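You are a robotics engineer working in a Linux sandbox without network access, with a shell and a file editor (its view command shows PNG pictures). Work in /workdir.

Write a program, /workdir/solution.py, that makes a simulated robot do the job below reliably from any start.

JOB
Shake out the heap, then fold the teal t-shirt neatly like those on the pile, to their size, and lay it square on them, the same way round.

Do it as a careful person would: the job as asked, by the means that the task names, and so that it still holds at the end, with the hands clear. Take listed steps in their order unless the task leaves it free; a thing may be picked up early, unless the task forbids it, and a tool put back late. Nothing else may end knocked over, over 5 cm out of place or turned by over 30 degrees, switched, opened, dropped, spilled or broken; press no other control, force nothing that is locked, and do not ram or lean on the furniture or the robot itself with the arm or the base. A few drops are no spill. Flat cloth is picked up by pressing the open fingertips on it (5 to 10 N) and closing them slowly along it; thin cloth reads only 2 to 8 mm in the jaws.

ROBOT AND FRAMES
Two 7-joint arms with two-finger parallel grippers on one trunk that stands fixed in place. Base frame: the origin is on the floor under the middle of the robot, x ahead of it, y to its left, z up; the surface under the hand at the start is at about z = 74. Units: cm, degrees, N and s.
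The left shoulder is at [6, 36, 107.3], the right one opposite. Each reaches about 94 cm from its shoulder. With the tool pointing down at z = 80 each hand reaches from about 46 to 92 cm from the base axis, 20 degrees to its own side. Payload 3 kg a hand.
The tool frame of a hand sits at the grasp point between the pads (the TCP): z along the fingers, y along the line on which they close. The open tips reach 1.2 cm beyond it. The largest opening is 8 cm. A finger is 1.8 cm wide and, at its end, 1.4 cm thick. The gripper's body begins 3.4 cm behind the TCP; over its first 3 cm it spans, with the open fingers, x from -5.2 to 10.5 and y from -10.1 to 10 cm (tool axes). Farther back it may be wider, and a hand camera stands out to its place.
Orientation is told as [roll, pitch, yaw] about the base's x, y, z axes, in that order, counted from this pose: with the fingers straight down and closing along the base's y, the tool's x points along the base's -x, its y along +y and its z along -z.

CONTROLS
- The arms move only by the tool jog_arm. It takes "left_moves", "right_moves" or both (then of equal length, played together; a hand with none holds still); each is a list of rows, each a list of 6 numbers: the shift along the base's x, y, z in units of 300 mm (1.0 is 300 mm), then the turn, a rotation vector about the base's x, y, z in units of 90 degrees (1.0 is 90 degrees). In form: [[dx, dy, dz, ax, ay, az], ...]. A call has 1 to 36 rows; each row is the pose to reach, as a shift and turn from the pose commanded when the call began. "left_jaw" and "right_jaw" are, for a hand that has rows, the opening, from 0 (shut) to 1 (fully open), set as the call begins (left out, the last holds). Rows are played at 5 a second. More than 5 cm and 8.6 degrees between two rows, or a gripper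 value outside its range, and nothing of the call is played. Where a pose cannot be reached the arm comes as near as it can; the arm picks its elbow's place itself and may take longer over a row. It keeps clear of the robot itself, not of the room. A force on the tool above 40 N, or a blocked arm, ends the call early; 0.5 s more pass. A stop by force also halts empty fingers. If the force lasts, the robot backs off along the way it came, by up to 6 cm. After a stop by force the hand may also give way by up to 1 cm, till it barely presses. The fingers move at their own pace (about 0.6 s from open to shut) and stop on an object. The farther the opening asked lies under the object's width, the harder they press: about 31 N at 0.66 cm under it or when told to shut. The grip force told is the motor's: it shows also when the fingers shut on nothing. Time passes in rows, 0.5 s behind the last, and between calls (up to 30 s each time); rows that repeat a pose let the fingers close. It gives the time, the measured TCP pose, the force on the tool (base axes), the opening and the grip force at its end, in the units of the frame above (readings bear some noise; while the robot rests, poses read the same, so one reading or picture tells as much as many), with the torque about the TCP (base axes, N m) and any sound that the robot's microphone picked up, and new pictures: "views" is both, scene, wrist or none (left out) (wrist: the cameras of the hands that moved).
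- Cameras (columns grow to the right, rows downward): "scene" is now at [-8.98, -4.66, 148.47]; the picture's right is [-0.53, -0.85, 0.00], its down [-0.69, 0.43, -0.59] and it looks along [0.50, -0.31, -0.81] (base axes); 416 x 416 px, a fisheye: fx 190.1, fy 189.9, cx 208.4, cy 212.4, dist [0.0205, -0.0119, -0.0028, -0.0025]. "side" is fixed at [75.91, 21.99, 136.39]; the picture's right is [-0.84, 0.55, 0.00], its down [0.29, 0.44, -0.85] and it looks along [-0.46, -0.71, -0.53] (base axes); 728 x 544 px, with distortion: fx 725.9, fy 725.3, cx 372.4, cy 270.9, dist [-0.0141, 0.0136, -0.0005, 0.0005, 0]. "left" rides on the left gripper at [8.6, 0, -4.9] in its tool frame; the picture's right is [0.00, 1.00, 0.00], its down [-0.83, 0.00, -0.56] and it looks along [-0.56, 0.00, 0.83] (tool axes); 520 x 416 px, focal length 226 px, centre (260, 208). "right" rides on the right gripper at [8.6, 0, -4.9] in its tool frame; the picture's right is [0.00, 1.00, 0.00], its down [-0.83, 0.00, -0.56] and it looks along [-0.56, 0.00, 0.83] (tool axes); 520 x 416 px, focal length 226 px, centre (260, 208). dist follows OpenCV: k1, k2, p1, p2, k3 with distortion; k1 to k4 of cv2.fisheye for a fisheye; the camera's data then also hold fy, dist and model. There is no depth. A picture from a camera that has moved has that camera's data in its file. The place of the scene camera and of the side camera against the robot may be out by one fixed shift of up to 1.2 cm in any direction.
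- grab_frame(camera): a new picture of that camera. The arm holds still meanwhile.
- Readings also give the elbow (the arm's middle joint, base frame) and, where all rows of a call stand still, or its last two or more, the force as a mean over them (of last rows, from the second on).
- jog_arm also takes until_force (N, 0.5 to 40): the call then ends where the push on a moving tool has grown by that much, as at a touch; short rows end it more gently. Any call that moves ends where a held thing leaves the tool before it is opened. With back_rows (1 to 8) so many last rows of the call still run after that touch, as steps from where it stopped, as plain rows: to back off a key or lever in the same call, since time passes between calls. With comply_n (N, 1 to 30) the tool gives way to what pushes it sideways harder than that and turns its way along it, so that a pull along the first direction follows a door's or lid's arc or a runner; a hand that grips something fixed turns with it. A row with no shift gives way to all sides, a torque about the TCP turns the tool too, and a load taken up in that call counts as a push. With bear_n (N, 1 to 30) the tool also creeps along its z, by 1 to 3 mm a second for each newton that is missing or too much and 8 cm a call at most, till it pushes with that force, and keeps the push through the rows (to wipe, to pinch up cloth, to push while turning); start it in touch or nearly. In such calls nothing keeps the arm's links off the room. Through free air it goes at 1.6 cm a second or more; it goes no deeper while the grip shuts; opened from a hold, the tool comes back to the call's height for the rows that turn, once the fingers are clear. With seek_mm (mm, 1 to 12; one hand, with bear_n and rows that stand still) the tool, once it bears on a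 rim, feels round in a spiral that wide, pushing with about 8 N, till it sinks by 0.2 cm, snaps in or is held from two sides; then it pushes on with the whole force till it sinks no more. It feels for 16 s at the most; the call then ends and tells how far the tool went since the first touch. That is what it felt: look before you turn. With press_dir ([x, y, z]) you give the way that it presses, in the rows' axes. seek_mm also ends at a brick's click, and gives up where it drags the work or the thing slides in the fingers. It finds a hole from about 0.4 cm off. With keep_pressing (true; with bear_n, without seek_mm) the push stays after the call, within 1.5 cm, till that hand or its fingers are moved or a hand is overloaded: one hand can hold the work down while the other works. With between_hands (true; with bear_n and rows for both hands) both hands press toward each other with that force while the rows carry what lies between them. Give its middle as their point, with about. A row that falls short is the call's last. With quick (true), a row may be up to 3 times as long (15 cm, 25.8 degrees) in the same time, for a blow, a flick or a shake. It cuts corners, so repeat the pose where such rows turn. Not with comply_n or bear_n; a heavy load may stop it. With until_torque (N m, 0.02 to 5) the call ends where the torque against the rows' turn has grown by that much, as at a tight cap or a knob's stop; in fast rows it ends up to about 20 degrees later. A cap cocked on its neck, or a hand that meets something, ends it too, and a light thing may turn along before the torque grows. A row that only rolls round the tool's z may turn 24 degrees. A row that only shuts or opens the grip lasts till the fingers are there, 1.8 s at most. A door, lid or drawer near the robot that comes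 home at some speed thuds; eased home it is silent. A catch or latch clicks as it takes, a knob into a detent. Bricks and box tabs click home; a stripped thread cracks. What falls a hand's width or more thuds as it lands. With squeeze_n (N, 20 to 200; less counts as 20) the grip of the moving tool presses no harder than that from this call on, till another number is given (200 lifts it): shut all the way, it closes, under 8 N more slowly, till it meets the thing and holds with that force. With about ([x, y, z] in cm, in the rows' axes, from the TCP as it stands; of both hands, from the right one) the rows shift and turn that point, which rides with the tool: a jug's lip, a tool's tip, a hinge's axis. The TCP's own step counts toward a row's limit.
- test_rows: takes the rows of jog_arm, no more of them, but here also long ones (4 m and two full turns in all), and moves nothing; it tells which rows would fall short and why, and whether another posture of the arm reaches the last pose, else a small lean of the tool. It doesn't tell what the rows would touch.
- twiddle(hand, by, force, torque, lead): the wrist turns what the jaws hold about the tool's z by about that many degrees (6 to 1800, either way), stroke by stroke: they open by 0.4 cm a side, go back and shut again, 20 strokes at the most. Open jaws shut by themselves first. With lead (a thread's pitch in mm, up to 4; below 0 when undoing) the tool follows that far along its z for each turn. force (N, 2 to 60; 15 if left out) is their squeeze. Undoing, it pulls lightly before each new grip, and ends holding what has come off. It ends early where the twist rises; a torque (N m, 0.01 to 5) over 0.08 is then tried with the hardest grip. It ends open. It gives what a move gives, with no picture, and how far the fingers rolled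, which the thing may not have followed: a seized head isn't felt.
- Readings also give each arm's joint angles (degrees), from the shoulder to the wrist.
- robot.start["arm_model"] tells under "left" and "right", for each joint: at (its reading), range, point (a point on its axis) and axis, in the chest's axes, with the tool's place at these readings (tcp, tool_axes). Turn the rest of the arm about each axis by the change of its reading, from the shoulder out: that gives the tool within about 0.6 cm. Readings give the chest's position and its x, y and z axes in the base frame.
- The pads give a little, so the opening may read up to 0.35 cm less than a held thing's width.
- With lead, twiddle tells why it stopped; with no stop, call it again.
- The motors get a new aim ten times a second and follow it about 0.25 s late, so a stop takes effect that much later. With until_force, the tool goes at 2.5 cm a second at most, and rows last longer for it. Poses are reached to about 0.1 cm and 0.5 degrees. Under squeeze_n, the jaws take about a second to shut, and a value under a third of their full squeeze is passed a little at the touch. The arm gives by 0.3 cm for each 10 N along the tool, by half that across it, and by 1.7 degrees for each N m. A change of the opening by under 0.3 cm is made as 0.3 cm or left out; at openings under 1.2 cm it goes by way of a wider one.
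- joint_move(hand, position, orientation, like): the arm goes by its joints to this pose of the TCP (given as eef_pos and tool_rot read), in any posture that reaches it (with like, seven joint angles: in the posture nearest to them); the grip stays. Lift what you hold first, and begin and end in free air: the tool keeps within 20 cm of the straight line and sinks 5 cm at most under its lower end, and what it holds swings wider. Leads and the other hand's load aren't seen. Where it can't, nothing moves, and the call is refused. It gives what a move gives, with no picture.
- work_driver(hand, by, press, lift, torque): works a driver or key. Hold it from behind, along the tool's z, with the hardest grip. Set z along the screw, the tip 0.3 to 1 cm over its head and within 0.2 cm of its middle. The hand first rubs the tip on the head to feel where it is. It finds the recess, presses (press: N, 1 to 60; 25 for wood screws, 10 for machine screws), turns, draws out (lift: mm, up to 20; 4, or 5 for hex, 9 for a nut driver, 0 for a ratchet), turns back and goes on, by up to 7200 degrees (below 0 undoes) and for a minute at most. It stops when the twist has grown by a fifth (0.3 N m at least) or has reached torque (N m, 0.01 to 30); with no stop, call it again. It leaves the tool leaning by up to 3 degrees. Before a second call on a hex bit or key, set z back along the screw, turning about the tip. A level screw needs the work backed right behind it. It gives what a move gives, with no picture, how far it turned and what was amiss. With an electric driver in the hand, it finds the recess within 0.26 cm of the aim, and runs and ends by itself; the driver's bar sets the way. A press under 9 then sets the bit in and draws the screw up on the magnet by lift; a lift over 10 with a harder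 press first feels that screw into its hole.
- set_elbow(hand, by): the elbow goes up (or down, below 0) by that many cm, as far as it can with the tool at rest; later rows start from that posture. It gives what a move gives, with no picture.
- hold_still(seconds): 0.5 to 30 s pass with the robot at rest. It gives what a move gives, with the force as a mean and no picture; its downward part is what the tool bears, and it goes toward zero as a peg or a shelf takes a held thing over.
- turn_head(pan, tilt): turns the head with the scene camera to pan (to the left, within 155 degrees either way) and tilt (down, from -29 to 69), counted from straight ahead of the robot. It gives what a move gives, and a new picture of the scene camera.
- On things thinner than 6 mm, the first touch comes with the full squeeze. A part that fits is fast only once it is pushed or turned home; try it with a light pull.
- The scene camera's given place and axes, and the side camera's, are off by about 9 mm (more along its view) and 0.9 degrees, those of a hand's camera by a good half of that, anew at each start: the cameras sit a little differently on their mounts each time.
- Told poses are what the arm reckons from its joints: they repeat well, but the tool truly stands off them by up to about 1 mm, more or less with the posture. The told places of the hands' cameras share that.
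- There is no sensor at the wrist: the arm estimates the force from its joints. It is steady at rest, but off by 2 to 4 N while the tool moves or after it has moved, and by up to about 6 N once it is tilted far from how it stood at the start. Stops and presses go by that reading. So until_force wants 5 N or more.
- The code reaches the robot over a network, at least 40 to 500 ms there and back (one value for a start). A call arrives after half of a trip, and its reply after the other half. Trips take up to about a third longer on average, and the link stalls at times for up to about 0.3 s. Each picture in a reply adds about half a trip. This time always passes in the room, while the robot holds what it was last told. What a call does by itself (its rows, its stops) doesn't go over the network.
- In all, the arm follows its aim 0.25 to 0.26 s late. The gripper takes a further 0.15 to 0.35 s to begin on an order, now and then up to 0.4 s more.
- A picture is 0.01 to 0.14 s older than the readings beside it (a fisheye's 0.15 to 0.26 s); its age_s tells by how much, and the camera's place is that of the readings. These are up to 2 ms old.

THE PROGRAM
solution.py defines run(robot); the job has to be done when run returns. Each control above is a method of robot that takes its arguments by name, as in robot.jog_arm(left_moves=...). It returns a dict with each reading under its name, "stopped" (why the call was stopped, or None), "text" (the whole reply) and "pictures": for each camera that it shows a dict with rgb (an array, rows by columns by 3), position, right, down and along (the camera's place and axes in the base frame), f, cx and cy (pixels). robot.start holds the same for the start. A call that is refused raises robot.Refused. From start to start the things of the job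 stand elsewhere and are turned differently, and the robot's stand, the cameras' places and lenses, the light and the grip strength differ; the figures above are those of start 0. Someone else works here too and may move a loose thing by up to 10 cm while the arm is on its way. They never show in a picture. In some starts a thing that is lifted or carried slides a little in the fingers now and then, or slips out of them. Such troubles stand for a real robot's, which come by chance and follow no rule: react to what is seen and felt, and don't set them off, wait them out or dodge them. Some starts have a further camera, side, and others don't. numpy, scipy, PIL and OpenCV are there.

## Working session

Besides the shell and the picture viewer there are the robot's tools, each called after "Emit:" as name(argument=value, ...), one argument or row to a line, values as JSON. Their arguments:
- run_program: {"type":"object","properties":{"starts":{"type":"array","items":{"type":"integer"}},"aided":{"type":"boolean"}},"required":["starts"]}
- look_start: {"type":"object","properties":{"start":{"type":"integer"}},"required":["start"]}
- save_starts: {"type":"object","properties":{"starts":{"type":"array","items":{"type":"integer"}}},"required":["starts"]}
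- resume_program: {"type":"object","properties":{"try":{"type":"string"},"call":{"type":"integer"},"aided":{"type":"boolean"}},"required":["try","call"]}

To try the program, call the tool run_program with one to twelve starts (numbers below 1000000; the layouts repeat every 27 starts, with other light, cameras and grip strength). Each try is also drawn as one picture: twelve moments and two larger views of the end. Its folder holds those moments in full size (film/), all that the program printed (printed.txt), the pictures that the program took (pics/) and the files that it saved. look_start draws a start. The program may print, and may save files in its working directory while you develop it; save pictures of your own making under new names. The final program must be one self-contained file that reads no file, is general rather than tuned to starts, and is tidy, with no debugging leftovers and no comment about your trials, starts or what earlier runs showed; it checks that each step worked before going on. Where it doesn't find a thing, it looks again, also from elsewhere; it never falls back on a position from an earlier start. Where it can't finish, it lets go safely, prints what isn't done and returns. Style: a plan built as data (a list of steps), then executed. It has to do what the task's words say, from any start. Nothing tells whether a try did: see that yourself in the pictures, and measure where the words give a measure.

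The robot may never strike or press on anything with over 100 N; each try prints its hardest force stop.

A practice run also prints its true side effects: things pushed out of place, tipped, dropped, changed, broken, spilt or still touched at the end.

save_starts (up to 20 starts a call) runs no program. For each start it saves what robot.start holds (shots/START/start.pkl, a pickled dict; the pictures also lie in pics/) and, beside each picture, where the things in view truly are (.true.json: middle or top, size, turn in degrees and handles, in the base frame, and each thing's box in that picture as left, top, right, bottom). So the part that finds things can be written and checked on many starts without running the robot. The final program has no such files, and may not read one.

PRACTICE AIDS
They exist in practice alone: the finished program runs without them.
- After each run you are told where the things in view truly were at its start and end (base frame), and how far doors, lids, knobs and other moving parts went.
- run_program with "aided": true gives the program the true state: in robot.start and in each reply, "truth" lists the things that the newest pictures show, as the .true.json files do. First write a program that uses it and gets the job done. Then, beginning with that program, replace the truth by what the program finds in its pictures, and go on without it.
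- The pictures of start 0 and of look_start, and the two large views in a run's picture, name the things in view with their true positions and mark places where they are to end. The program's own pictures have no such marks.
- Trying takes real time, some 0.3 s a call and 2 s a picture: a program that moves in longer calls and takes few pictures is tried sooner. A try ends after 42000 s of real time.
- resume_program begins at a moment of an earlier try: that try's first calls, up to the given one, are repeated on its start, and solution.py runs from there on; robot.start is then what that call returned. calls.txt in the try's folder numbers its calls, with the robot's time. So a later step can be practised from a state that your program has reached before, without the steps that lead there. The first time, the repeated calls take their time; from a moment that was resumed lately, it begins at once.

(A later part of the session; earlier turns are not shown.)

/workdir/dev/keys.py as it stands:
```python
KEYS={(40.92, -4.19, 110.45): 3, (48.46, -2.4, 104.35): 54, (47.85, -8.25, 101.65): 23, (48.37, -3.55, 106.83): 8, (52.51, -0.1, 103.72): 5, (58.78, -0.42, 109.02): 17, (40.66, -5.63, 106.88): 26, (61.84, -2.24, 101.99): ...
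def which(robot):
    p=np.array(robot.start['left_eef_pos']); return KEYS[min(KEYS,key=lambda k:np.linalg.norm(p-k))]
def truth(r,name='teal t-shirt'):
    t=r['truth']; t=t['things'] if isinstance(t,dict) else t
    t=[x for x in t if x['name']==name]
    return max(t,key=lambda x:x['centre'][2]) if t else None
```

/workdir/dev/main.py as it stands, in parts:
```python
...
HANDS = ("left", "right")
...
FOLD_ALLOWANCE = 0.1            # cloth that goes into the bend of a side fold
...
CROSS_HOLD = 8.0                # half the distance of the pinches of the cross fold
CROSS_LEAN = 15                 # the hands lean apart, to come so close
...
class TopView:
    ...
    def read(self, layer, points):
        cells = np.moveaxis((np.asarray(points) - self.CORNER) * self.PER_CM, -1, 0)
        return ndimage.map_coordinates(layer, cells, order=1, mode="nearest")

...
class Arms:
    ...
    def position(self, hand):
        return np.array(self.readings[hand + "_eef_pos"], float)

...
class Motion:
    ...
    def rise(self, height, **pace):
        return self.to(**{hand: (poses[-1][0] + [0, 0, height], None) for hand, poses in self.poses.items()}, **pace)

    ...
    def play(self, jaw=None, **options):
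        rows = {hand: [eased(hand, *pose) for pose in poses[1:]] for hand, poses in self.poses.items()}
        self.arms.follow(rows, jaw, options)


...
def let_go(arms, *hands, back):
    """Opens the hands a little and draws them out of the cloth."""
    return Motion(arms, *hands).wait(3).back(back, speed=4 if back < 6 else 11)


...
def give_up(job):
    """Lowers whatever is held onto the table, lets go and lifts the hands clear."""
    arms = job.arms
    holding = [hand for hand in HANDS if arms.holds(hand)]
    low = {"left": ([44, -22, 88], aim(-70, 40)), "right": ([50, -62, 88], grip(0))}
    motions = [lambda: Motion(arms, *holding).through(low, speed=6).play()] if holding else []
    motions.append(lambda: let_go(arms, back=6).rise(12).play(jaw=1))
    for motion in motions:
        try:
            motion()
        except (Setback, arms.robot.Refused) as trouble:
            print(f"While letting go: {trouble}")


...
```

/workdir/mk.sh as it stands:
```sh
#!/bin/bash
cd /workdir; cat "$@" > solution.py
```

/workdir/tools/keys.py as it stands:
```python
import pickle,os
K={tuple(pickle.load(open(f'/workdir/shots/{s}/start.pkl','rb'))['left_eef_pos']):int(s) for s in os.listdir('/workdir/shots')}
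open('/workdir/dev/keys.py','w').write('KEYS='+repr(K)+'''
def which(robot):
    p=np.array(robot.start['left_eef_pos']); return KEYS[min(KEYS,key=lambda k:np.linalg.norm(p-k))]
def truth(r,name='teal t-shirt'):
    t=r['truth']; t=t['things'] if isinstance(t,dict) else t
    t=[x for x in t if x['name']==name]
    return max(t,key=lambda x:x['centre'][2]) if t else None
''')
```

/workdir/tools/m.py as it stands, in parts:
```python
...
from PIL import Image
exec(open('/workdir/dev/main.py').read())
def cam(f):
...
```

```bash
cd /workdir && grep -v '^ *[TP] ' runs/024_start0/log.txt | cut -c1-200
```

```text
start 0 {'MODE': ''}
STEP find_pile
#1 look_down<find_pile t=2.5 w=5  | l [46.0, -3.0, 120.0] F[0.7, 0.4, -0.3] o7.99 | r [51.99, -52.0, 123.96] F[0.4, -0.1, -0.9] o7.99
      J [36.7, 7.1, 4.2, 89.0, 9.2, 95.2, 40.8] e[ 15.  28. 138.] [-22.3, -3.3, 5.0, 95.4, -4.3, 101.9, -17.8] e[ 12. -38. 139.]
  > locate_pile Pile([52.9  -6.29],2.3,27.65,35.55)
STEP measure_pile
#2 measure_pile t=4.7 w=4  | l [39.98, 23.98, 116.01] F[1.3, 0.6, 1.0] o7.99 | r [51.98, -52.02, 123.97] F[0.7, -1.3, -0.7] o7.99
      J [26.9, -26.8, -8.3, 130.2, 1.4, 90.3, 19.8] e[  0.  40. 139.] [-22.3, -3.3, 4.9, 95.4, -4.3, 101.8, -17.9] e[ 12. -38. 139.]
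#3 measure_pile t=7.1 w=4  | l [39.98, 24.01, 116.02] F[0.7, 1.2, 0.4] o7.99 | r [55.89, -6.26, 119.98] F[-0.1, 0.0, -1.7] o7.99
      J [26.9, -26.8, -8.2, 130.2, 1.4, 90.4, 19.8] e[  0.  40. 139.] [4.9, 14.8, 27.6, 80.3, 1.4, 99.3, 32.6] e[ 21. -31. 136.]
#4 measure_pile t=10.1 w=6  | l [39.98, 23.98, 116.02] F[0.3, 0.6, 0.1] o7.99 | r [49.98, -5.78, 120.06] F[1.0, -1.1, -0.9] o7.99
      J [26.9, -26.8, -8.2, 130.2, 1.4, 90.4, 19.8] e[  0.  40. 139.] [3.1, -13.9, 31.5, 115.8, -3.8, 65.3, -133.9] e[  5. -32. 140.]
#5 measure_pile t=12.2 w=3  | l [39.99, 23.98, 116.02] F[0.8, 0.4, 0.1] o7.99 | r [53.98, -40.01, 121.93] F[-0.3, 0.2, -1.8] o7.99
      J [26.9, -26.8, -8.2, 130.2, 1.4, 90.4, 19.8] e[  0.  40. 139.] [-21.6, -14.9, 19.9, 112.8, -10.1, 82.1, -85.7] e[  7. -33. 140.]
  > locate_pile Pile([53.02 -6.13],2.7,27.50,35.55)
  > locate_pile Pile([54.49 -7.02],2.3,27.50,35.85)
  > pile Pile([53.79 -6.51],2.4,27.55,35.65) [ 0.38 -0.73 -0.25]
STEP hang_up
#6 look_down<pick_up t=14.7 w=4  | l [39.98, 23.98, 116.02] F[0.4, 0.0, 0.7] o7.99 | r [53.97, -50.0, 122.0] F[-0.8, 1.6, -1.1] o7.99
      J [26.9, -26.8, -8.2, 130.2, 1.4, 90.4, 19.8] e[  0.  40. 139.] [-30.8, -1.2, 16.0, 95.8, -3.6, 99.7, -15.1] e[ 13. -38. 139.]
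  > locate_tips ['([ 52.8 -51.5],-113.0)', '([ 69.6 -34.6],24.5)', '([ 51.8 -32.8],143.1)']
#7 pinch<pick_up t=17.6 w=4  | l [39.97, 23.98, 116.02] F[1.0, 0.5, 0.7] o7.99 | r [52.83, -51.51, 93.03] F[0.7, -0.4, -0.4] o7.99
      J [26.9, -26.8, -8.2, 130.2, 1.4, 90.4, 19.8] e[  0.  40. 139.] [-30.2, 3.2, 11.8, 137.9, -1.3, 39.0, -84.3] e[ 15. -39. 138.]
#8 pinch<pick_up t=19.9 w=3  | l [39.98, 23.98, 116.02] F[1.0, 0.5, 0.7] o7.99 | r [52.83, -51.51, 93.02] F[0.6, -0.5, -0.4] o7.99
      J [26.9, -26.8, -8.2, 130.2, 1.4, 90.4, 19.8] e[  0.  40. 139.] [-30.2, 3.2, 11.8, 137.9, -1.3, 39.0, -84.3] e[ 15. -39. 138.]
#9 pinch<pick_up t=20.9 w=1  | l [39.98, 23.98, 116.02] F[0.9, 0.5, 0.6] o7.99 | r [52.83, -51.51, 93.02] F[0.7, -0.4, -0.4] o7.99
      J [26.9, -26.8, -8.2, 130.2, 1.4, 90.4, 19.8] e[  0.  40. 139.] [-30.2, 3.2, 11.8, 137.9, -1.3, 39.0, -84.3] e[ 15. -39. 138.]
#10 hang_up t=24.2 w=5  | l [53.98, 3.94, 110.01] F[0.1, 1.5, 1.3] o7.99 | r [41.95, -27.98, 165.96] F[0.8, 0.6, -0.2] o7.99
      J [37.9, 4.0, -4.2, 109.2, 0.2, 67.0, -26.2] e[ 15.  30. 138.] [-1.8, -20.1, -13.8, 80.4, 79.1, 101.1, -62.1] e[  3. -38. 140.]
STEP catch_corner
#11 catch_corner t=26.5 w=6  | l [62.11, -9.84, 99.99] F[1.2, 2.9, 0.5] o7.99 | r [41.98, -28.0, 165.95] F[1.7, 0.0, 0.3] o7.99
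      J [18.7, 54.4, 12.4, 56.4, 45.0, 95.1, -116.4] e[ 34.  25. 119.] [-1.8, -20.2, -13.8, 80.6, 79.2, 101.0, -62.2] e[  2. -38. 140.]
#12 catch_corner t=28.5 w=3  | l [51.23, -2.64, 100.0] F[1.6, 1.2, 0.6] o7.99 | r [41.98, -27.96, 165.95] F[0.6, 0.5, -0.1] o7.99
      J [13.6, 14.7, 13.9, 120.0, 68.9, 62.5, -127.4] e[ 21.  30. 136.] [-1.8, -20.2, -13.7, 80.6, 79.2, 101.0, -62.2] e[  3. -38. 140.]
  > locate_lowest_tip [ 39. -24.  90.]
#13 catch_corner t=30.9 w=5  | l [38.3, -25.34, 93.76] F[1.8, 3.6, 1.4] o7.99 | r [41.99, -27.99, 165.94] F[-0.6, -0.3, 0.1] o7.99
      J [26.6, 39.1, 25.4, 105.9, 93.6, 61.8, -145.0] e[ 27.  21. 127.] [-1.7, -20.2, -13.8, 80.6, 79.2, 101.0, -62.2] e[  2. -38. 140.]
#14 catch_corner t=31.8 w=2  | l [38.3, -25.33, 93.78] F[1.8, 3.6, 1.4] o7.99 | r [41.98, -27.99, 165.94] F[-0.5, -0.3, 0.1] o7.99
      J [26.6, 39.0, 25.4, 106.0, 93.6, 61.8, -145.1] e[ 27.  21. 127.] [-1.7, -20.2, -13.8, 80.6, 79.2, 101.0, -62.2] e[  2. -38. 140.]
STEP shake_out
#15 shake_out t=36.8 w=8  | l [66.0, -18.03, 126.08] F[-1.8, 0.8, -2.0] o7.99 | r [66.04, -89.79, 125.98] F[2.2, 0.0, -1.4] o7.99
      J [29.3, 30.0, 15.0, 63.7, 10.6, 50.9, -29.2] e[ 25.  23. 131.] [-21.5, 33.2, -36.3, 62.7, 44.0, 57.1, -41.1] e[ 25. -49. 130.]
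#16 shake_out t=40.1 w=6  | l [36.02, -17.97, 91.89] F[-0.7, 0.7, 0.2] o7.99 | r [35.97, -89.83, 92.09] F[1.6, -0.9, -0.9] o7.99
      J [38.8, 22.6, 27.1, 134.6, 24.4, -16.9, -30.5] e[ 18.  21. 134.] [-32.4, 20.9, -31.8, 123.1, 84.6, 34.9, -111.6] e[ 19. -49. 134.]
#17 look_down<shake_out t=43.5 w=6  | l [36.04, -17.95, 91.91] F[-1.0, 1.3, -2.1] o7.99 | r [48.02, -65.96, 121.97] F[0.2, -0.6, -1.2] o7.99
      J [38.7, 22.6, 27.1, 134.6, 24.3, -16.8, -30.5] e[ 18.  21. 134.] [-25.9, 0.4, -6.2, 94.4, -8.1, 97.9, -32.5] e[ 13. -41. 139.]
  > locate_collar ([ 48. -75.],-49.0)
STEP spread
#18 pinch<spread t=46.4 w=4  | l [36.02, -17.96, 91.91] F[-0.7, 1.0, -2.7] o7.99 | r [56.32, -57.15, 92.97] F[1.1, -0.4, -1.7] o7.99
      J [38.7, 22.6, 27.1, 134.6, 24.3, -16.8, -30.5] e[ 18.  21. 134.] [-19.3, 10.9, -3.5, 127.3, 1.0, 41.9, 13.4] e[ 19. -41. 137.]
#19 pinch<spread t=48.7 w=3  | l [36.02, -17.96, 91.9] F[-0.8, 1.0, -2.7] o7.99 | r [56.32, -57.15, 92.97] F[1.1, -0.5, -1.7] o7.99
      J [38.7, 22.6, 27.1, 134.6, 24.3, -16.8, -30.5] e[ 18.  21. 134.] [-19.3, 10.9, -3.5, 127.3, 1.0, 41.9, 13.4] e[ 19. -41. 137.]
#20 pinch<spread t=49.6 w=2  | l [36.03, -17.96, 91.9] F[-0.8, 1.0, -2.8] o7.99 | r [56.31, -57.16, 93.06] F[0.6, -0.7, -1.8] o7.99
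      J [38.7, 22.6, 27.1, 134.6, 24.3, -16.8, -30.5] e[ 18.  21. 134.] [-19.3, 10.8, -3.5, 127.3, 1.0, 42.1, 13.4] e[ 19. -41. 137.]
#21 lay_sideways<spread t=54.1 w=7  | l [34.46, -31.03, 136.09] F[0.4, 1.7, -1.5] o7.99 | r [29.16, -82.91, 130.32] F[-0.9, 0.1, 0.2] o7.99
      J [43.8, 7.1, 24.3, 90.9, 8.6, 28.3, 50.9] e[ 12.  26. 138.] [-35.5, -18.3, -26.2, 107.7, 1.1, 70.7, 6.0] e[  2. -37. 140.]
#22 tauten<tauten t=57.0 w=5  | l [34.5, -31.02, 136.1] F[-0.1, 0.9, -1.1] o7.99 | r [28.68, -87.83, 129.77] F[1.0, -2.2, -1.3] o7.99
      J [43.8, 7.1, 24.3, 90.9, 8.7, 28.3, 50.8] e[ 12.  26. 138.] [-35.5, -10.1, -30.9, 100.5, 5.7, 71.0, 0.2] e[  5. -40. 140.]
  > tauten 57.5
#23 lay_sideways<spread t=61.7 w=7  | l [61.98, -25.26, 92.95] F[-0.4, 0.7, -2.3] o7.99 | r [77.61, -79.58, 82.02] F[1.7, 0.1, -0.1] o7.99
      J [12.8, 60.0, 46.3, 86.5, 6.3, 1.1, 8.6] e[ 34.  23. 118.] [-20.5, 63.5, -14.9, 67.5, 20.8, 23.3, 26.8] e[ 35. -49. 114.]
#24 look_down<lay_sideways t=65.2 w=6  | l [49.69, -2.51, 117.0] F[0.2, 0.0, 0.4] o7.99 | r [51.94, -62.1, 129.99] F[0.9, 0.1, -1.1] o7.99
      J [6.0, 14.2, 37.0, 87.3, 1.9, 92.2, 42.9] e[ 19.  30. 136.] [-16.1, 7.9, -11.9, 72.8, -5.6, 112.5, -29.4] e[ 17. -41. 137.]
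  > relocate_pile Pile([53.79 -6.51],2.4,27.55,35.65)
  > locate_hem_corner ([ 31. -33.],-77.0)
  > locate_collar ([ 66. -92.],-74.0)
STEP fold_sides
#25 pinch<fold_sides t=68.6 w=6  | l [42.08, -32.88, 93.06] F[0.7, 0.2, -1.0] o7.99 | r [50.93, -89.64, 82.01] F[0.4, 0.0, -1.2] o7.99
      J [41.2, 57.2, 37.3, 60.4, -32.4, 70.0, -2.1] e[ 25.  12. 119.] [-33.7, 47.1, -19.7, 89.1, 19.7, 47.6, 12.5] e[ 28. -54. 123.]
#26 pinch<fold_sides t=70.9 w=4  | l [42.11, -32.86, 92.95] F[1.0, -0.2, -0.4] o7.99 | r [50.92, -89.65, 82.02] F[0.4, 0.0, -1.1] o7.99
      J [41.2, 57.2, 37.3, 60.4, -32.4, 70.0, -2.1] e[ 25.  12. 119.] [-33.7, 47.1, -19.7, 89.1, 19.7, 47.6, 12.5] e[ 28. -54. 123.]
#27 pinch<fold_sides t=71.8 w=1  | l [42.11, -32.86, 93.05] F[0.7, -0.4, -0.6] o7.99 | r [50.92, -89.65, 82.02] F[0.4, 0.1, -1.3] o7.99
      J [41.2, 57.2, 37.3, 60.4, -32.4, 70.0, -2.1] e[ 25.  12. 119.] [-33.7, 47.1, -19.7, 89.1, 19.7, 47.6, 12.5] e[ 28. -54. 123.]
#28 fold_sides t=77.2 w=8  | l [36.28, 11.28, 128.18] F[0.7, -0.4, -1.3] o7.99 | r [58.75, -41.56, 130.12] F[0.1, 0.2, -1.5] o7.99
      J [1.4, -33.1, 26.1, 115.6, 13.9, 94.3, -43.3] e[ -5.  33. 138.] [1.3, -3.1, -7.1, 88.2, -0.4, 94.5, 62.6] e[ 13. -37. 139.]
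#29 tauten<tauten t=80.0 w=5  | l [36.29, 11.26, 128.17] F[0.6, -0.4, -1.2] o7.99 | r [60.86, -46.46, 130.33] F[1.4, 0.6, -1.4] o7.99
      J [1.4, -33.0, 26.2, 115.6, 13.8, 94.3, -43.2] e[ -5.  33. 138.] [-1.4, 2.7, -9.8, 81.0, 0.6, 96.1, 57.2] e[ 16. -38. 139.]
  > tauten 62.8
#30 fold_sides t=84.1 w=6  | l [61.19, 27.09, 99.16] F[-1.5, -0.4, -0.7] o7.99 | r [85.64, -30.75, 101.17] F[-0.4, 1.7, -1.0] o7.99
      J [-19.1, 1.5, 28.6, 135.9, -33.3, 24.9, -30.2] e[ 15.  35. 139.] [4.1, 37.5, -1.7, 80.4, 13.9, 39.3, 62.0] e[ 32. -34. 127.]
#31 fold_sides t=87.9 w=7  | l [35.15, 15.95, 81.99] F[0.6, 0.7, -1.6] o7.99 | r [57.38, -41.76, 92.96] F[3.0, 0.3, -1.9] o7.99
      J [-27.1, 9.2, 62.2, 159.8, -94.7, 32.6, 55.8] e[ 17.  33. 138.] [-19.7, 3.8, 17.3, 143.5, 64.2, 12.0, 4.2] e[ 16. -37. 138.]
#32 look_down<fold_sides t=93.0 w=9  | l [30.03, 29.97, 115.02] F[0.7, 0.0, 0.4] o7.99 | r [53.53, -23.26, 125.98] F[-1.7, 0.3, -0.2] o7.99
      J [18.7, -47.7, -5.2, 146.0, 0.2, 96.2, 15.2] e[-11.  42. 135.] [-15.1, -1.0, 28.1, 89.4, 4.0, 106.2, 13.9] e[ 13. -34. 139.]
  > relocate_pile Pile([53.79 -6.51],2.4,27.55,35.65)
  > locate_strip ([ 69.9 -41.3],-68.0)
STEP fold_across
#33 pinch<fold_across t=97.2 w=6  | l [64.19, -5.95, 82.0] F[1.7, 0.3, 0.4] o7.99 | r [49.39, -11.93, 82.02] F[1.6, 0.1, -0.6] o7.99
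      J [34.4, 53.2, -1.9, 73.1, 15.4, 63.2, -132.9] e[ 31.  19. 120.] [3.3, 20.6, 17.4, 141.5, -56.1, 6.2, 51.6] e[ 24. -32. 134.]
#34 pinch<fold_across t=99.5 w=4  | l [64.19, -5.94, 82.01] F[1.6, 0.3, 0.6] o7.99 | r [49.4, -11.94, 82.03] F[1.7, 0.2, -0.3] o7.99
      J [34.4, 53.2, -1.9, 73.1, 15.4, 63.2, -132.9] e[ 31.  19. 120.] [3.2, 20.6, 17.4, 141.5, -56.0, 6.2, 51.6] e[ 24. -32. 134.]
#35 pinch<fold_across t=100.4 w=2  | l [64.19, -5.94, 82.02] F[1.6, 0.3, 0.5] o7.99 | r [49.4, -11.94, 82.03] F[1.7, 0.3, -0.5] o7.99
      J [34.4, 53.2, -1.9, 73.1, 15.4, 63.2, -132.9] e[ 31.  19. 120.] [3.2, 20.6, 17.4, 141.5, -56.0, 6.2, 51.6] e[ 24. -32. 134.]
#36 fold_across t=104.1 w=6  | l [73.1, 2.62, 114.67] F[-0.8, 0.6, -1.9] o7.99 | r [73.85, -13.99, 114.72] F[1.7, 0.7, -0.4] o7.99
      J [41.7, 20.4, -18.2, 90.9, 12.8, 41.0, -72.0] e[ 21.  26. 134.] [-15.7, 16.2, 35.9, 99.3, -1.5, 39.8, -77.9] e[ 22. -36. 136.]
#37 fold_across t=110.7 w=11  | l [38.38, 1.1, 82.04] F[-0.7, 0.2, -1.0] o7.99 | r [39.05, -15.4, 81.98] F[1.7, 0.5, -0.4] o7.99
      J [78.0, 23.4, -24.3, 154.2, 10.1, -21.8, -43.3] e[ 13.  18. 133.] [-62.2, 45.0, 70.7, 156.2, -129.8, 30.1, 25.2] e[ 24. -54. 128.]
#38 look_down<fold_across t=115.4 w=9  | l [35.95, 30.02, 115.01] F[0.6, -0.2, -0.2] o7.99 | r [53.77, -8.49, 118.07] F[-0.7, -0.9, -0.9] o7.99
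      J [36.1, -39.1, -20.6, 138.8, -7.4, 92.7, 21.9] e[ -4.  47. 137.] [-36.0, 19.4, 74.2, 91.4, -9.0, 95.1, 39.7] e[ 21. -37. 136.]
STEP inspect
PRINT The shirt lies folded on the pile.
```

```bash
cd /workdir && python - <<'EOF'
import re
s=open('dev/main.py').read()
old='''    motions.append(lambda: let_go(arms, back=6).rise(12).play(jaw=1))
'''
new='''    for hand in HANDS:
        if hand in holding or arms.position(hand)[2] < 100:
            motions.append(lambda hand=hand: let_go(arms, hand, back=6).rise(12).play(jaw=1))
'''
assert old in s
open('dev/main.py','w').write(s.replace(old,new))
EOF
cat > dev/v1.py <<'EOF'
MAX_RESTARTS=0
A={}; B=dict(CROSS_HOLD=7,CROSS_LEAN=18); C=dict(CROSS_HOLD=6,CROSS_LEAN=22); D=dict(CROSS_HOLD=9,CROSS_LEAN=12,FOLD_ALLOWANCE=-0.3)
VARS={0:A,9:A,17:A,1:B,4:B,12:B,5:C,7:C,10:C,2:D,13:D,21:D}
EOF
./mk.sh dev/main.py dev/keys.py dev/wrap.py dev/v1.py && python -c "exec(open('solution.py').read())" && rm -f log.txt
```

```text
(no output)
```

Emit:
run_program(
  starts=[0,9,17,1,4,12,5,7,10,2,13,21],
  aided=true,
)

```text
start 0: the program ran to its end; ended at 88 s after 29 calls; force stops 0; side effects: none; picture: runs/025_start0/film.png
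truly, at the start (base frame, cm): teal t-shirt middle [58.0, -39.7, 78.4], its own corners (two of the hem, then the upper outer ends) [[48.6, -40.5, 74.4], [59.1, -37.9, 74.2], [50.0, -52.3, 75.2], [51.1, -33.8, 74.1]], the middle of its top edge [68.9, -42.9, 74.5], 12% lying open; folded teal t-shirt middle [53.8, -6.5, 76.9], turned -87.0 degrees; folded teal t-shirt middle [55.4, -5.8, 74.9], turned -90.0 degrees
truly, at the end (base frame, cm): teal t-shirt middle [58.2, -58.1, 74.9], its own corners (two of the hem, then the upper outer ends) [[76.3, -30.3, 74.2], [40.7, -30.0, 74.1], [28.8, -77.7, 74.2], [74.7, -71.0, 74.1]], the middle of its top edge [65.9, -86.8, 74.2], 69% lying open; folded teal t-shirt middle [53.8, -6.5, 76.9], turned -87.0 degrees; folded teal t-shirt middle [55.4, -5.8, 74.9], turned -90.0 degrees
Trying to spread it face up: an arm cannot reach where it should go.
Not done: spread it face up; fold its sides under; fold it across and lay it on the pile; check that it lies neatly.

start 9: the program ran to its end; ended at 85 s after 29 calls; force stops 0; side effects: none; picture: runs/025_start9/film.png
truly, at the start (base frame, cm): teal t-shirt middle [58.0, -39.7, 78.4], its own corners (two of the hem, then the upper outer ends) [[48.6, -40.5, 74.4], [59.1, -37.9, 74.2], [50.0, -52.3, 75.2], [51.1, -33.8, 74.1]], the middle of its top edge [68.9, -42.9, 74.5], 12% lying open; folded teal t-shirt middle [45.4, -12.9, 76.9], turned -89.0 degrees; folded teal t-shirt middle [47.1, -12.3, 74.9], turned -91.0 degrees
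truly, at the end (base frame, cm): teal t-shirt middle [58.9, -61.4, 74.8], its own corners (two of the hem, then the upper outer ends) [[60.4, -29.5, 74.5], [42.8, -36.4, 74.1], [31.1, -84.0, 74.1], [72.0, -76.6, 74.1]], the middle of its top edge [68.6, -89.6, 74.2], 67% lying open; folded teal t-shirt middle [45.4, -12.9, 76.9], turned -89.0 degrees; folded teal t-shirt middle [47.1, -12.3, 74.9], turned -91.0 degrees
Trying to spread it face up: an arm cannot reach where it should go.
Not done: spread it face up; fold its sides under; fold it across and lay it on the pile; check that it lies neatly.

start 17: the program ran to its end; ended at 158 s after 41 calls; force stops 0; side effects: none; picture: runs/025_start17/film.png
truly, at the start (base frame, cm): teal t-shirt middle [58.0, -39.7, 78.4], its own corners (two of the hem, then the upper outer ends) [[48.6, -40.5, 74.4], [59.1, -37.9, 74.2], [50.0, -52.3, 75.2], [51.1, -33.8, 74.1]], the middle of its top edge [68.9, -42.9, 74.5], 12% lying open; folded teal t-shirt middle [57.9, -9.8, 76.9], turned -99.0 degrees; folded teal t-shirt middle [59.5, -9.8, 74.9], turned -101.0 degrees
truly, at the end (base frame, cm): teal t-shirt middle [59.5, -11.2, 79.2], its own corners (two of the hem, then the upper outer ends) [[71.6, 1.4, 78.3], [72.7, -26.1, 76.2], [74.9, -22.9, 75.1], [67.7, -5.1, 79.8]], the middle of its top edge [75.6, -13.7, 78.1], 31% lying open; folded teal t-shirt middle [57.9, -9.8, 76.9], turned -99.0 degrees; folded teal t-shirt middle [59.5, -9.8, 74.9], turned -101.0 degrees
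Trying to check that it lies neatly: the shirt overhangs the pile by 12.0 cm.
Not done: check that it lies neatly.

start 1: the program ran to its end; ended at 82 s after 29 calls; force stops 0; side effects: none; picture: runs/025_start1/film.png
truly, at the start (base frame, cm): teal t-shirt middle [58.0, -39.7, 78.4], its own corners (two of the hem, then the upper outer ends) [[48.6, -40.5, 74.4], [59.1, -37.9, 74.2], [50.0, -52.3, 75.2], [51.1, -33.8, 74.1]], the middle of its top edge [68.9, -42.9, 74.5], 12% lying open; folded teal t-shirt middle [43.2, -10.6, 76.9], turned -89.0 degrees; folded teal t-shirt middle [44.9, -10.1, 74.9], turned -91.0 degrees
truly, at the end (base frame, cm): teal t-shirt middle [57.5, -59.4, 74.8], its own corners (two of the hem, then the upper outer ends) [[59.2, -25.9, 74.6], [40.8, -33.7, 74.2], [29.3, -77.8, 74.2], [71.2, -74.8, 74.1]], the middle of its top edge [64.8, -88.2, 74.2], 70% lying open; folded teal t-shirt middle [43.2, -10.6, 76.9], turned -89.0 degrees; folded teal t-shirt middle [44.9, -10.1, 74.9], turned -91.0 degrees
Trying to spread it face up: an arm cannot reach where it should go.
Not done: spread it face up; fold its sides under; fold it across and lay it on the pile; check that it lies neatly.

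start 4: the program ran to its end; ended at 77 s after 29 calls; force stops 0; side effects: none; picture: runs/025_start4/film.png
truly, at the start (base frame, cm): teal t-shirt middle [58.0, -39.7, 78.4], its own corners (two of the hem, then the upper outer ends) [[48.6, -40.5, 74.4], [59.1, -37.9, 74.2], [50.0, -52.3, 75.2], [51.1, -33.8, 74.1]], the middle of its top edge [68.9, -42.9, 74.5], 12% lying open; folded teal t-shirt middle [48.2, -10.5, 76.9], turned -100.0 degrees; folded teal t-shirt middle [49.7, -10.3, 74.9], turned -103.0 degrees
truly, at the end (base frame, cm): teal t-shirt middle [57.9, -58.0, 74.9], its own corners (two of the hem, then the upper outer ends) [[59.4, -21.6, 78.7], [43.0, -32.9, 74.1], [31.0, -76.4, 74.1], [72.6, -71.7, 74.1]], the middle of its top edge [65.9, -87.4, 74.2], 68% lying open; folded teal t-shirt middle [48.2, -10.5, 76.9], turned -100.0 degrees; folded teal t-shirt middle [49.7, -10.3, 74.9], turned -103.0 degrees
Trying to spread it face up: an arm cannot reach where it should go.
Not done: spread it face up; fold its sides under; fold it across and lay it on the pile; check that it lies neatly.

start 12: the program ran to its end; ended at 82 s after 29 calls; force stops 0; side effects: none; picture: runs/025_start12/film.png
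truly, at the start (base frame, cm): teal t-shirt middle [58.0, -39.7, 78.4], its own corners (two of the hem, then the upper outer ends) [[48.6, -40.5, 74.4], [59.1, -37.9, 74.2], [50.0, -52.3, 75.2], [51.1, -33.8, 74.1]], the middle of its top edge [68.9, -42.9, 74.5], 12% lying open; folded teal t-shirt middle [52.9, -11.3, 76.9], turned -87.0 degrees; folded teal t-shirt middle [54.5, -10.6, 74.9], turned -90.0 degrees
truly, at the end (base frame, cm): teal t-shirt middle [58.6, -62.0, 74.8], its own corners (two of the hem, then the upper outer ends) [[65.5, -28.7, 74.3], [41.5, -35.4, 74.2], [29.0, -81.2, 74.3], [72.6, -77.9, 74.1]], the middle of its top edge [66.0, -91.0, 74.2], 69% lying open; folded teal t-shirt middle [52.9, -11.3, 76.9], turned -87.0 degrees; folded teal t-shirt middle [54.5, -10.6, 74.9], turned -90.0 degrees
Trying to spread it face up: an arm cannot reach where it should go.
Not done: spread it face up; fold its sides under; fold it across and lay it on the pile; check that it lies neatly.

start 5: the program ran to its end; ended at 94 s after 29 calls; force stops 0; side effects: none; picture: runs/025_start5/film.png
truly, at the start (base frame, cm): teal t-shirt middle [58.0, -39.7, 78.4], its own corners (two of the hem, then the upper outer ends) [[48.6, -40.5, 74.4], [59.1, -37.9, 74.2], [50.0, -52.3, 75.2], [51.1, -33.8, 74.1]], the middle of its top edge [68.9, -42.9, 74.5], 12% lying open; folded teal t-shirt middle [48.9, -7.8, 76.9], turned -88.0 degrees; folded teal t-shirt middle [50.5, -7.1, 74.9], turned -90.0 degrees; purple patch plug middle [56.5, 31.4, 74.6], turned 90.0 degrees
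truly, at the end (base frame, cm): teal t-shirt middle [58.7, -56.3, 74.8], its own corners (two of the hem, then the upper outer ends) [[68.8, -17.9, 74.7], [42.9, -30.2, 74.2], [30.4, -77.9, 74.1], [71.8, -69.7, 74.1]], the middle of its top edge [67.8, -85.1, 74.2], 66% lying open; folded teal t-shirt middle [48.9, -7.8, 76.9], turned -88.0 degrees; folded teal t-shirt middle [50.5, -7.1, 74.9], turned -90.0 degrees
Trying to spread it face up: an arm cannot reach where it should go.
Not done: spread it face up; fold its sides under; fold it across and lay it on the pile; check that it lies neatly.

start 7: the program ran to its end; ended at 144 s after 45 calls; force stops 0; side effects: none; picture: runs/025_start7/film.png
truly, at the start (base frame, cm): teal t-shirt middle [58.0, -39.7, 78.4], its own corners (two of the hem, then the upper outer ends) [[48.6, -40.5, 74.4], [59.1, -37.9, 74.2], [50.0, -52.3, 75.2], [51.1, -33.8, 74.1]], the middle of its top edge [68.9, -42.9, 74.5], 12% lying open; folded teal t-shirt middle [55.7, -12.6, 76.9], turned -82.0 degrees; folded teal t-shirt middle [57.1, -11.2, 74.9], turned -85.0 degrees
truly, at the end (base frame, cm): teal t-shirt middle [55.4, -11.2, 79.7], its own corners (two of the hem, then the upper outer ends) [[60.3, -13.0, 80.3], [64.5, -10.5, 79.1], [65.6, -10.7, 79.4], [66.2, -8.2, 78.9]], the middle of its top edge [76.8, -12.1, 77.7], 29% lying open; folded teal t-shirt middle [55.8, -12.6, 76.9], turned -82.0 degrees; folded teal t-shirt middle [57.2, -11.2, 74.9], turned -85.0 degrees
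Trying to check that it lies neatly: the shirt overhangs the pile by 12.0 cm.
Not done: check that it lies neatly.

start 10: the program ran to its end; ended at 84 s after 29 calls; force stops 0; side effects: none; picture: runs/025_start10/film.png
truly, at the start (base frame, cm): teal t-shirt middle [58.0, -39.7, 78.4], its own corners (two of the hem, then the upper outer ends) [[48.6, -40.5, 74.4], [59.1, -37.9, 74.2], [50.0, -52.3, 75.2], [51.1, -33.8, 74.1]], the middle of its top edge [68.9, -42.9, 74.5], 12% lying open; folded teal t-shirt middle [56.2, -10.0, 76.9], turned -91.0 degrees; folded teal t-shirt middle [57.9, -9.8, 74.9], turned -94.0 degrees
truly, at the end (base frame, cm): teal t-shirt middle [58.1, -57.0, 74.9], its own corners (two of the hem, then the upper outer ends) [[57.7, -25.0, 75.8], [47.7, -35.6, 74.1], [29.7, -77.3, 74.1], [72.2, -70.5, 74.1]], the middle of its top edge [66.2, -85.8, 74.2], 67% lying open; folded teal t-shirt middle [56.2, -10.0, 76.9], turned -91.0 degrees; folded teal t-shirt middle [57.9, -9.8, 74.9], turned -94.0 degrees
Trying to spread it face up: an arm cannot reach where it should go.
Not done: spread it face up; fold its sides under; fold it across and lay it on the pile; check that it lies neatly.

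start 2: the program ran to its end; ended at 86 s after 29 calls; force stops 0; side effects: none; picture: runs/025_start2/film.png
truly, at the start (base frame, cm): teal t-shirt middle [58.0, -39.7, 78.4], its own corners (two of the hem, then the upper outer ends) [[48.6, -40.5, 74.4], [59.1, -37.9, 74.2], [50.0, -52.3, 75.2], [51.1, -33.8, 74.1]], the middle of its top edge [68.9, -42.9, 74.5], 12% lying open; folded teal t-shirt middle [47.5, -12.5, 76.9], turned -89.0 degrees; folded teal t-shirt middle [49.2, -12.0, 74.9], turned -92.0 degrees
truly, at the end (base frame, cm): teal t-shirt middle [58.3, -60.9, 74.8], its own corners (two of the hem, then the upper outer ends) [[59.4, -27.1, 74.2], [40.1, -34.0, 74.2], [29.6, -82.4, 74.2], [71.7, -74.4, 74.1]], the middle of its top edge [66.8, -89.2, 74.2], 66% lying open; folded teal t-shirt middle [47.5, -12.5, 76.9], turned -89.0 degrees; folded teal t-shirt middle [49.2, -12.0, 74.9], turned -92.0 degrees
Trying to spread it face up: an arm cannot reach where it should go.
Not done: spread it face up; fold its sides under; fold it across and lay it on the pile; check that it lies neatly.

start 13: the program ran to its end; ended at 136 s after 41 calls; force stops 0; side effects: none; picture: runs/025_start13/film.png
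truly, at the start (base frame, cm): teal t-shirt middle [58.0, -39.7, 78.4], its own corners (two of the hem, then the upper outer ends) [[48.6, -40.5, 74.4], [59.1, -37.9, 74.2], [50.0, -52.3, 75.2], [51.1, -33.8, 74.1]], the middle of its top edge [68.9, -42.9, 74.5], 12% lying open; folded teal t-shirt middle [44.2, -8.2, 76.9], turned -93.0 degrees; folded teal t-shirt middle [45.9, -8.3, 74.9], turned -96.0 degrees; purple patch plug middle [56.5, 31.4, 74.6], turned 90.0 degrees
truly, at the end (base frame, cm): teal t-shirt middle [43.2, -9.0, 79.1], its own corners (two of the hem, then the upper outer ends) [[56.2, 5.4, 78.2], [54.8, -17.1, 78.5], [55.0, -7.3, 78.2], [52.5, -2.6, 79.1]], the middle of its top edge [60.9, -11.4, 78.1], 31% lying open; folded teal t-shirt middle [44.2, -8.2, 76.9], turned -93.0 degrees; folded teal t-shirt middle [45.9, -8.3, 74.9], turned -96.0 degrees
Trying to check that it lies neatly: the shirt overhangs the pile by 11.9 cm.
Not done: check that it lies neatly.

start 21: the program ran to its end; ended at 152 s after 47 calls; force stops 0; side effects: none; picture: runs/025_start21/film.png
truly, at the start (base frame, cm): teal t-shirt middle [58.0, -39.7, 78.4], its own corners (two of the hem, then the upper outer ends) [[48.6, -40.5, 74.4], [59.1, -37.9, 74.2], [50.0, -52.3, 75.2], [51.1, -33.8, 74.1]], the middle of its top edge [68.9, -42.9, 74.5], 12% lying open; folded teal t-shirt middle [49.9, -7.7, 76.9], turned -90.0 degrees; folded teal t-shirt middle [51.6, -7.3, 74.9], turned -92.0 degrees
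truly, at the end (base frame, cm): teal t-shirt middle [49.2, -7.0, 79.3], its own corners (two of the hem, then the upper outer ends) [[58.6, 7.2, 78.9], [62.3, -12.4, 79.4], [62.3, -6.7, 78.5], [56.8, 4.3, 79.8]], the middle of its top edge [68.3, -11.1, 79.5], 31% lying open; folded teal t-shirt middle [49.9, -7.7, 76.9], turned -89.0 degrees; folded teal t-shirt middle [51.6, -7.3, 74.9], turned -92.0 degrees
Trying to fold it across and lay it on the pile: an arm cannot reach where it should go.
While letting go: an arm cannot reach where it should go
Not done: fold it across and lay it on the pile; check that it lies neatly.
```

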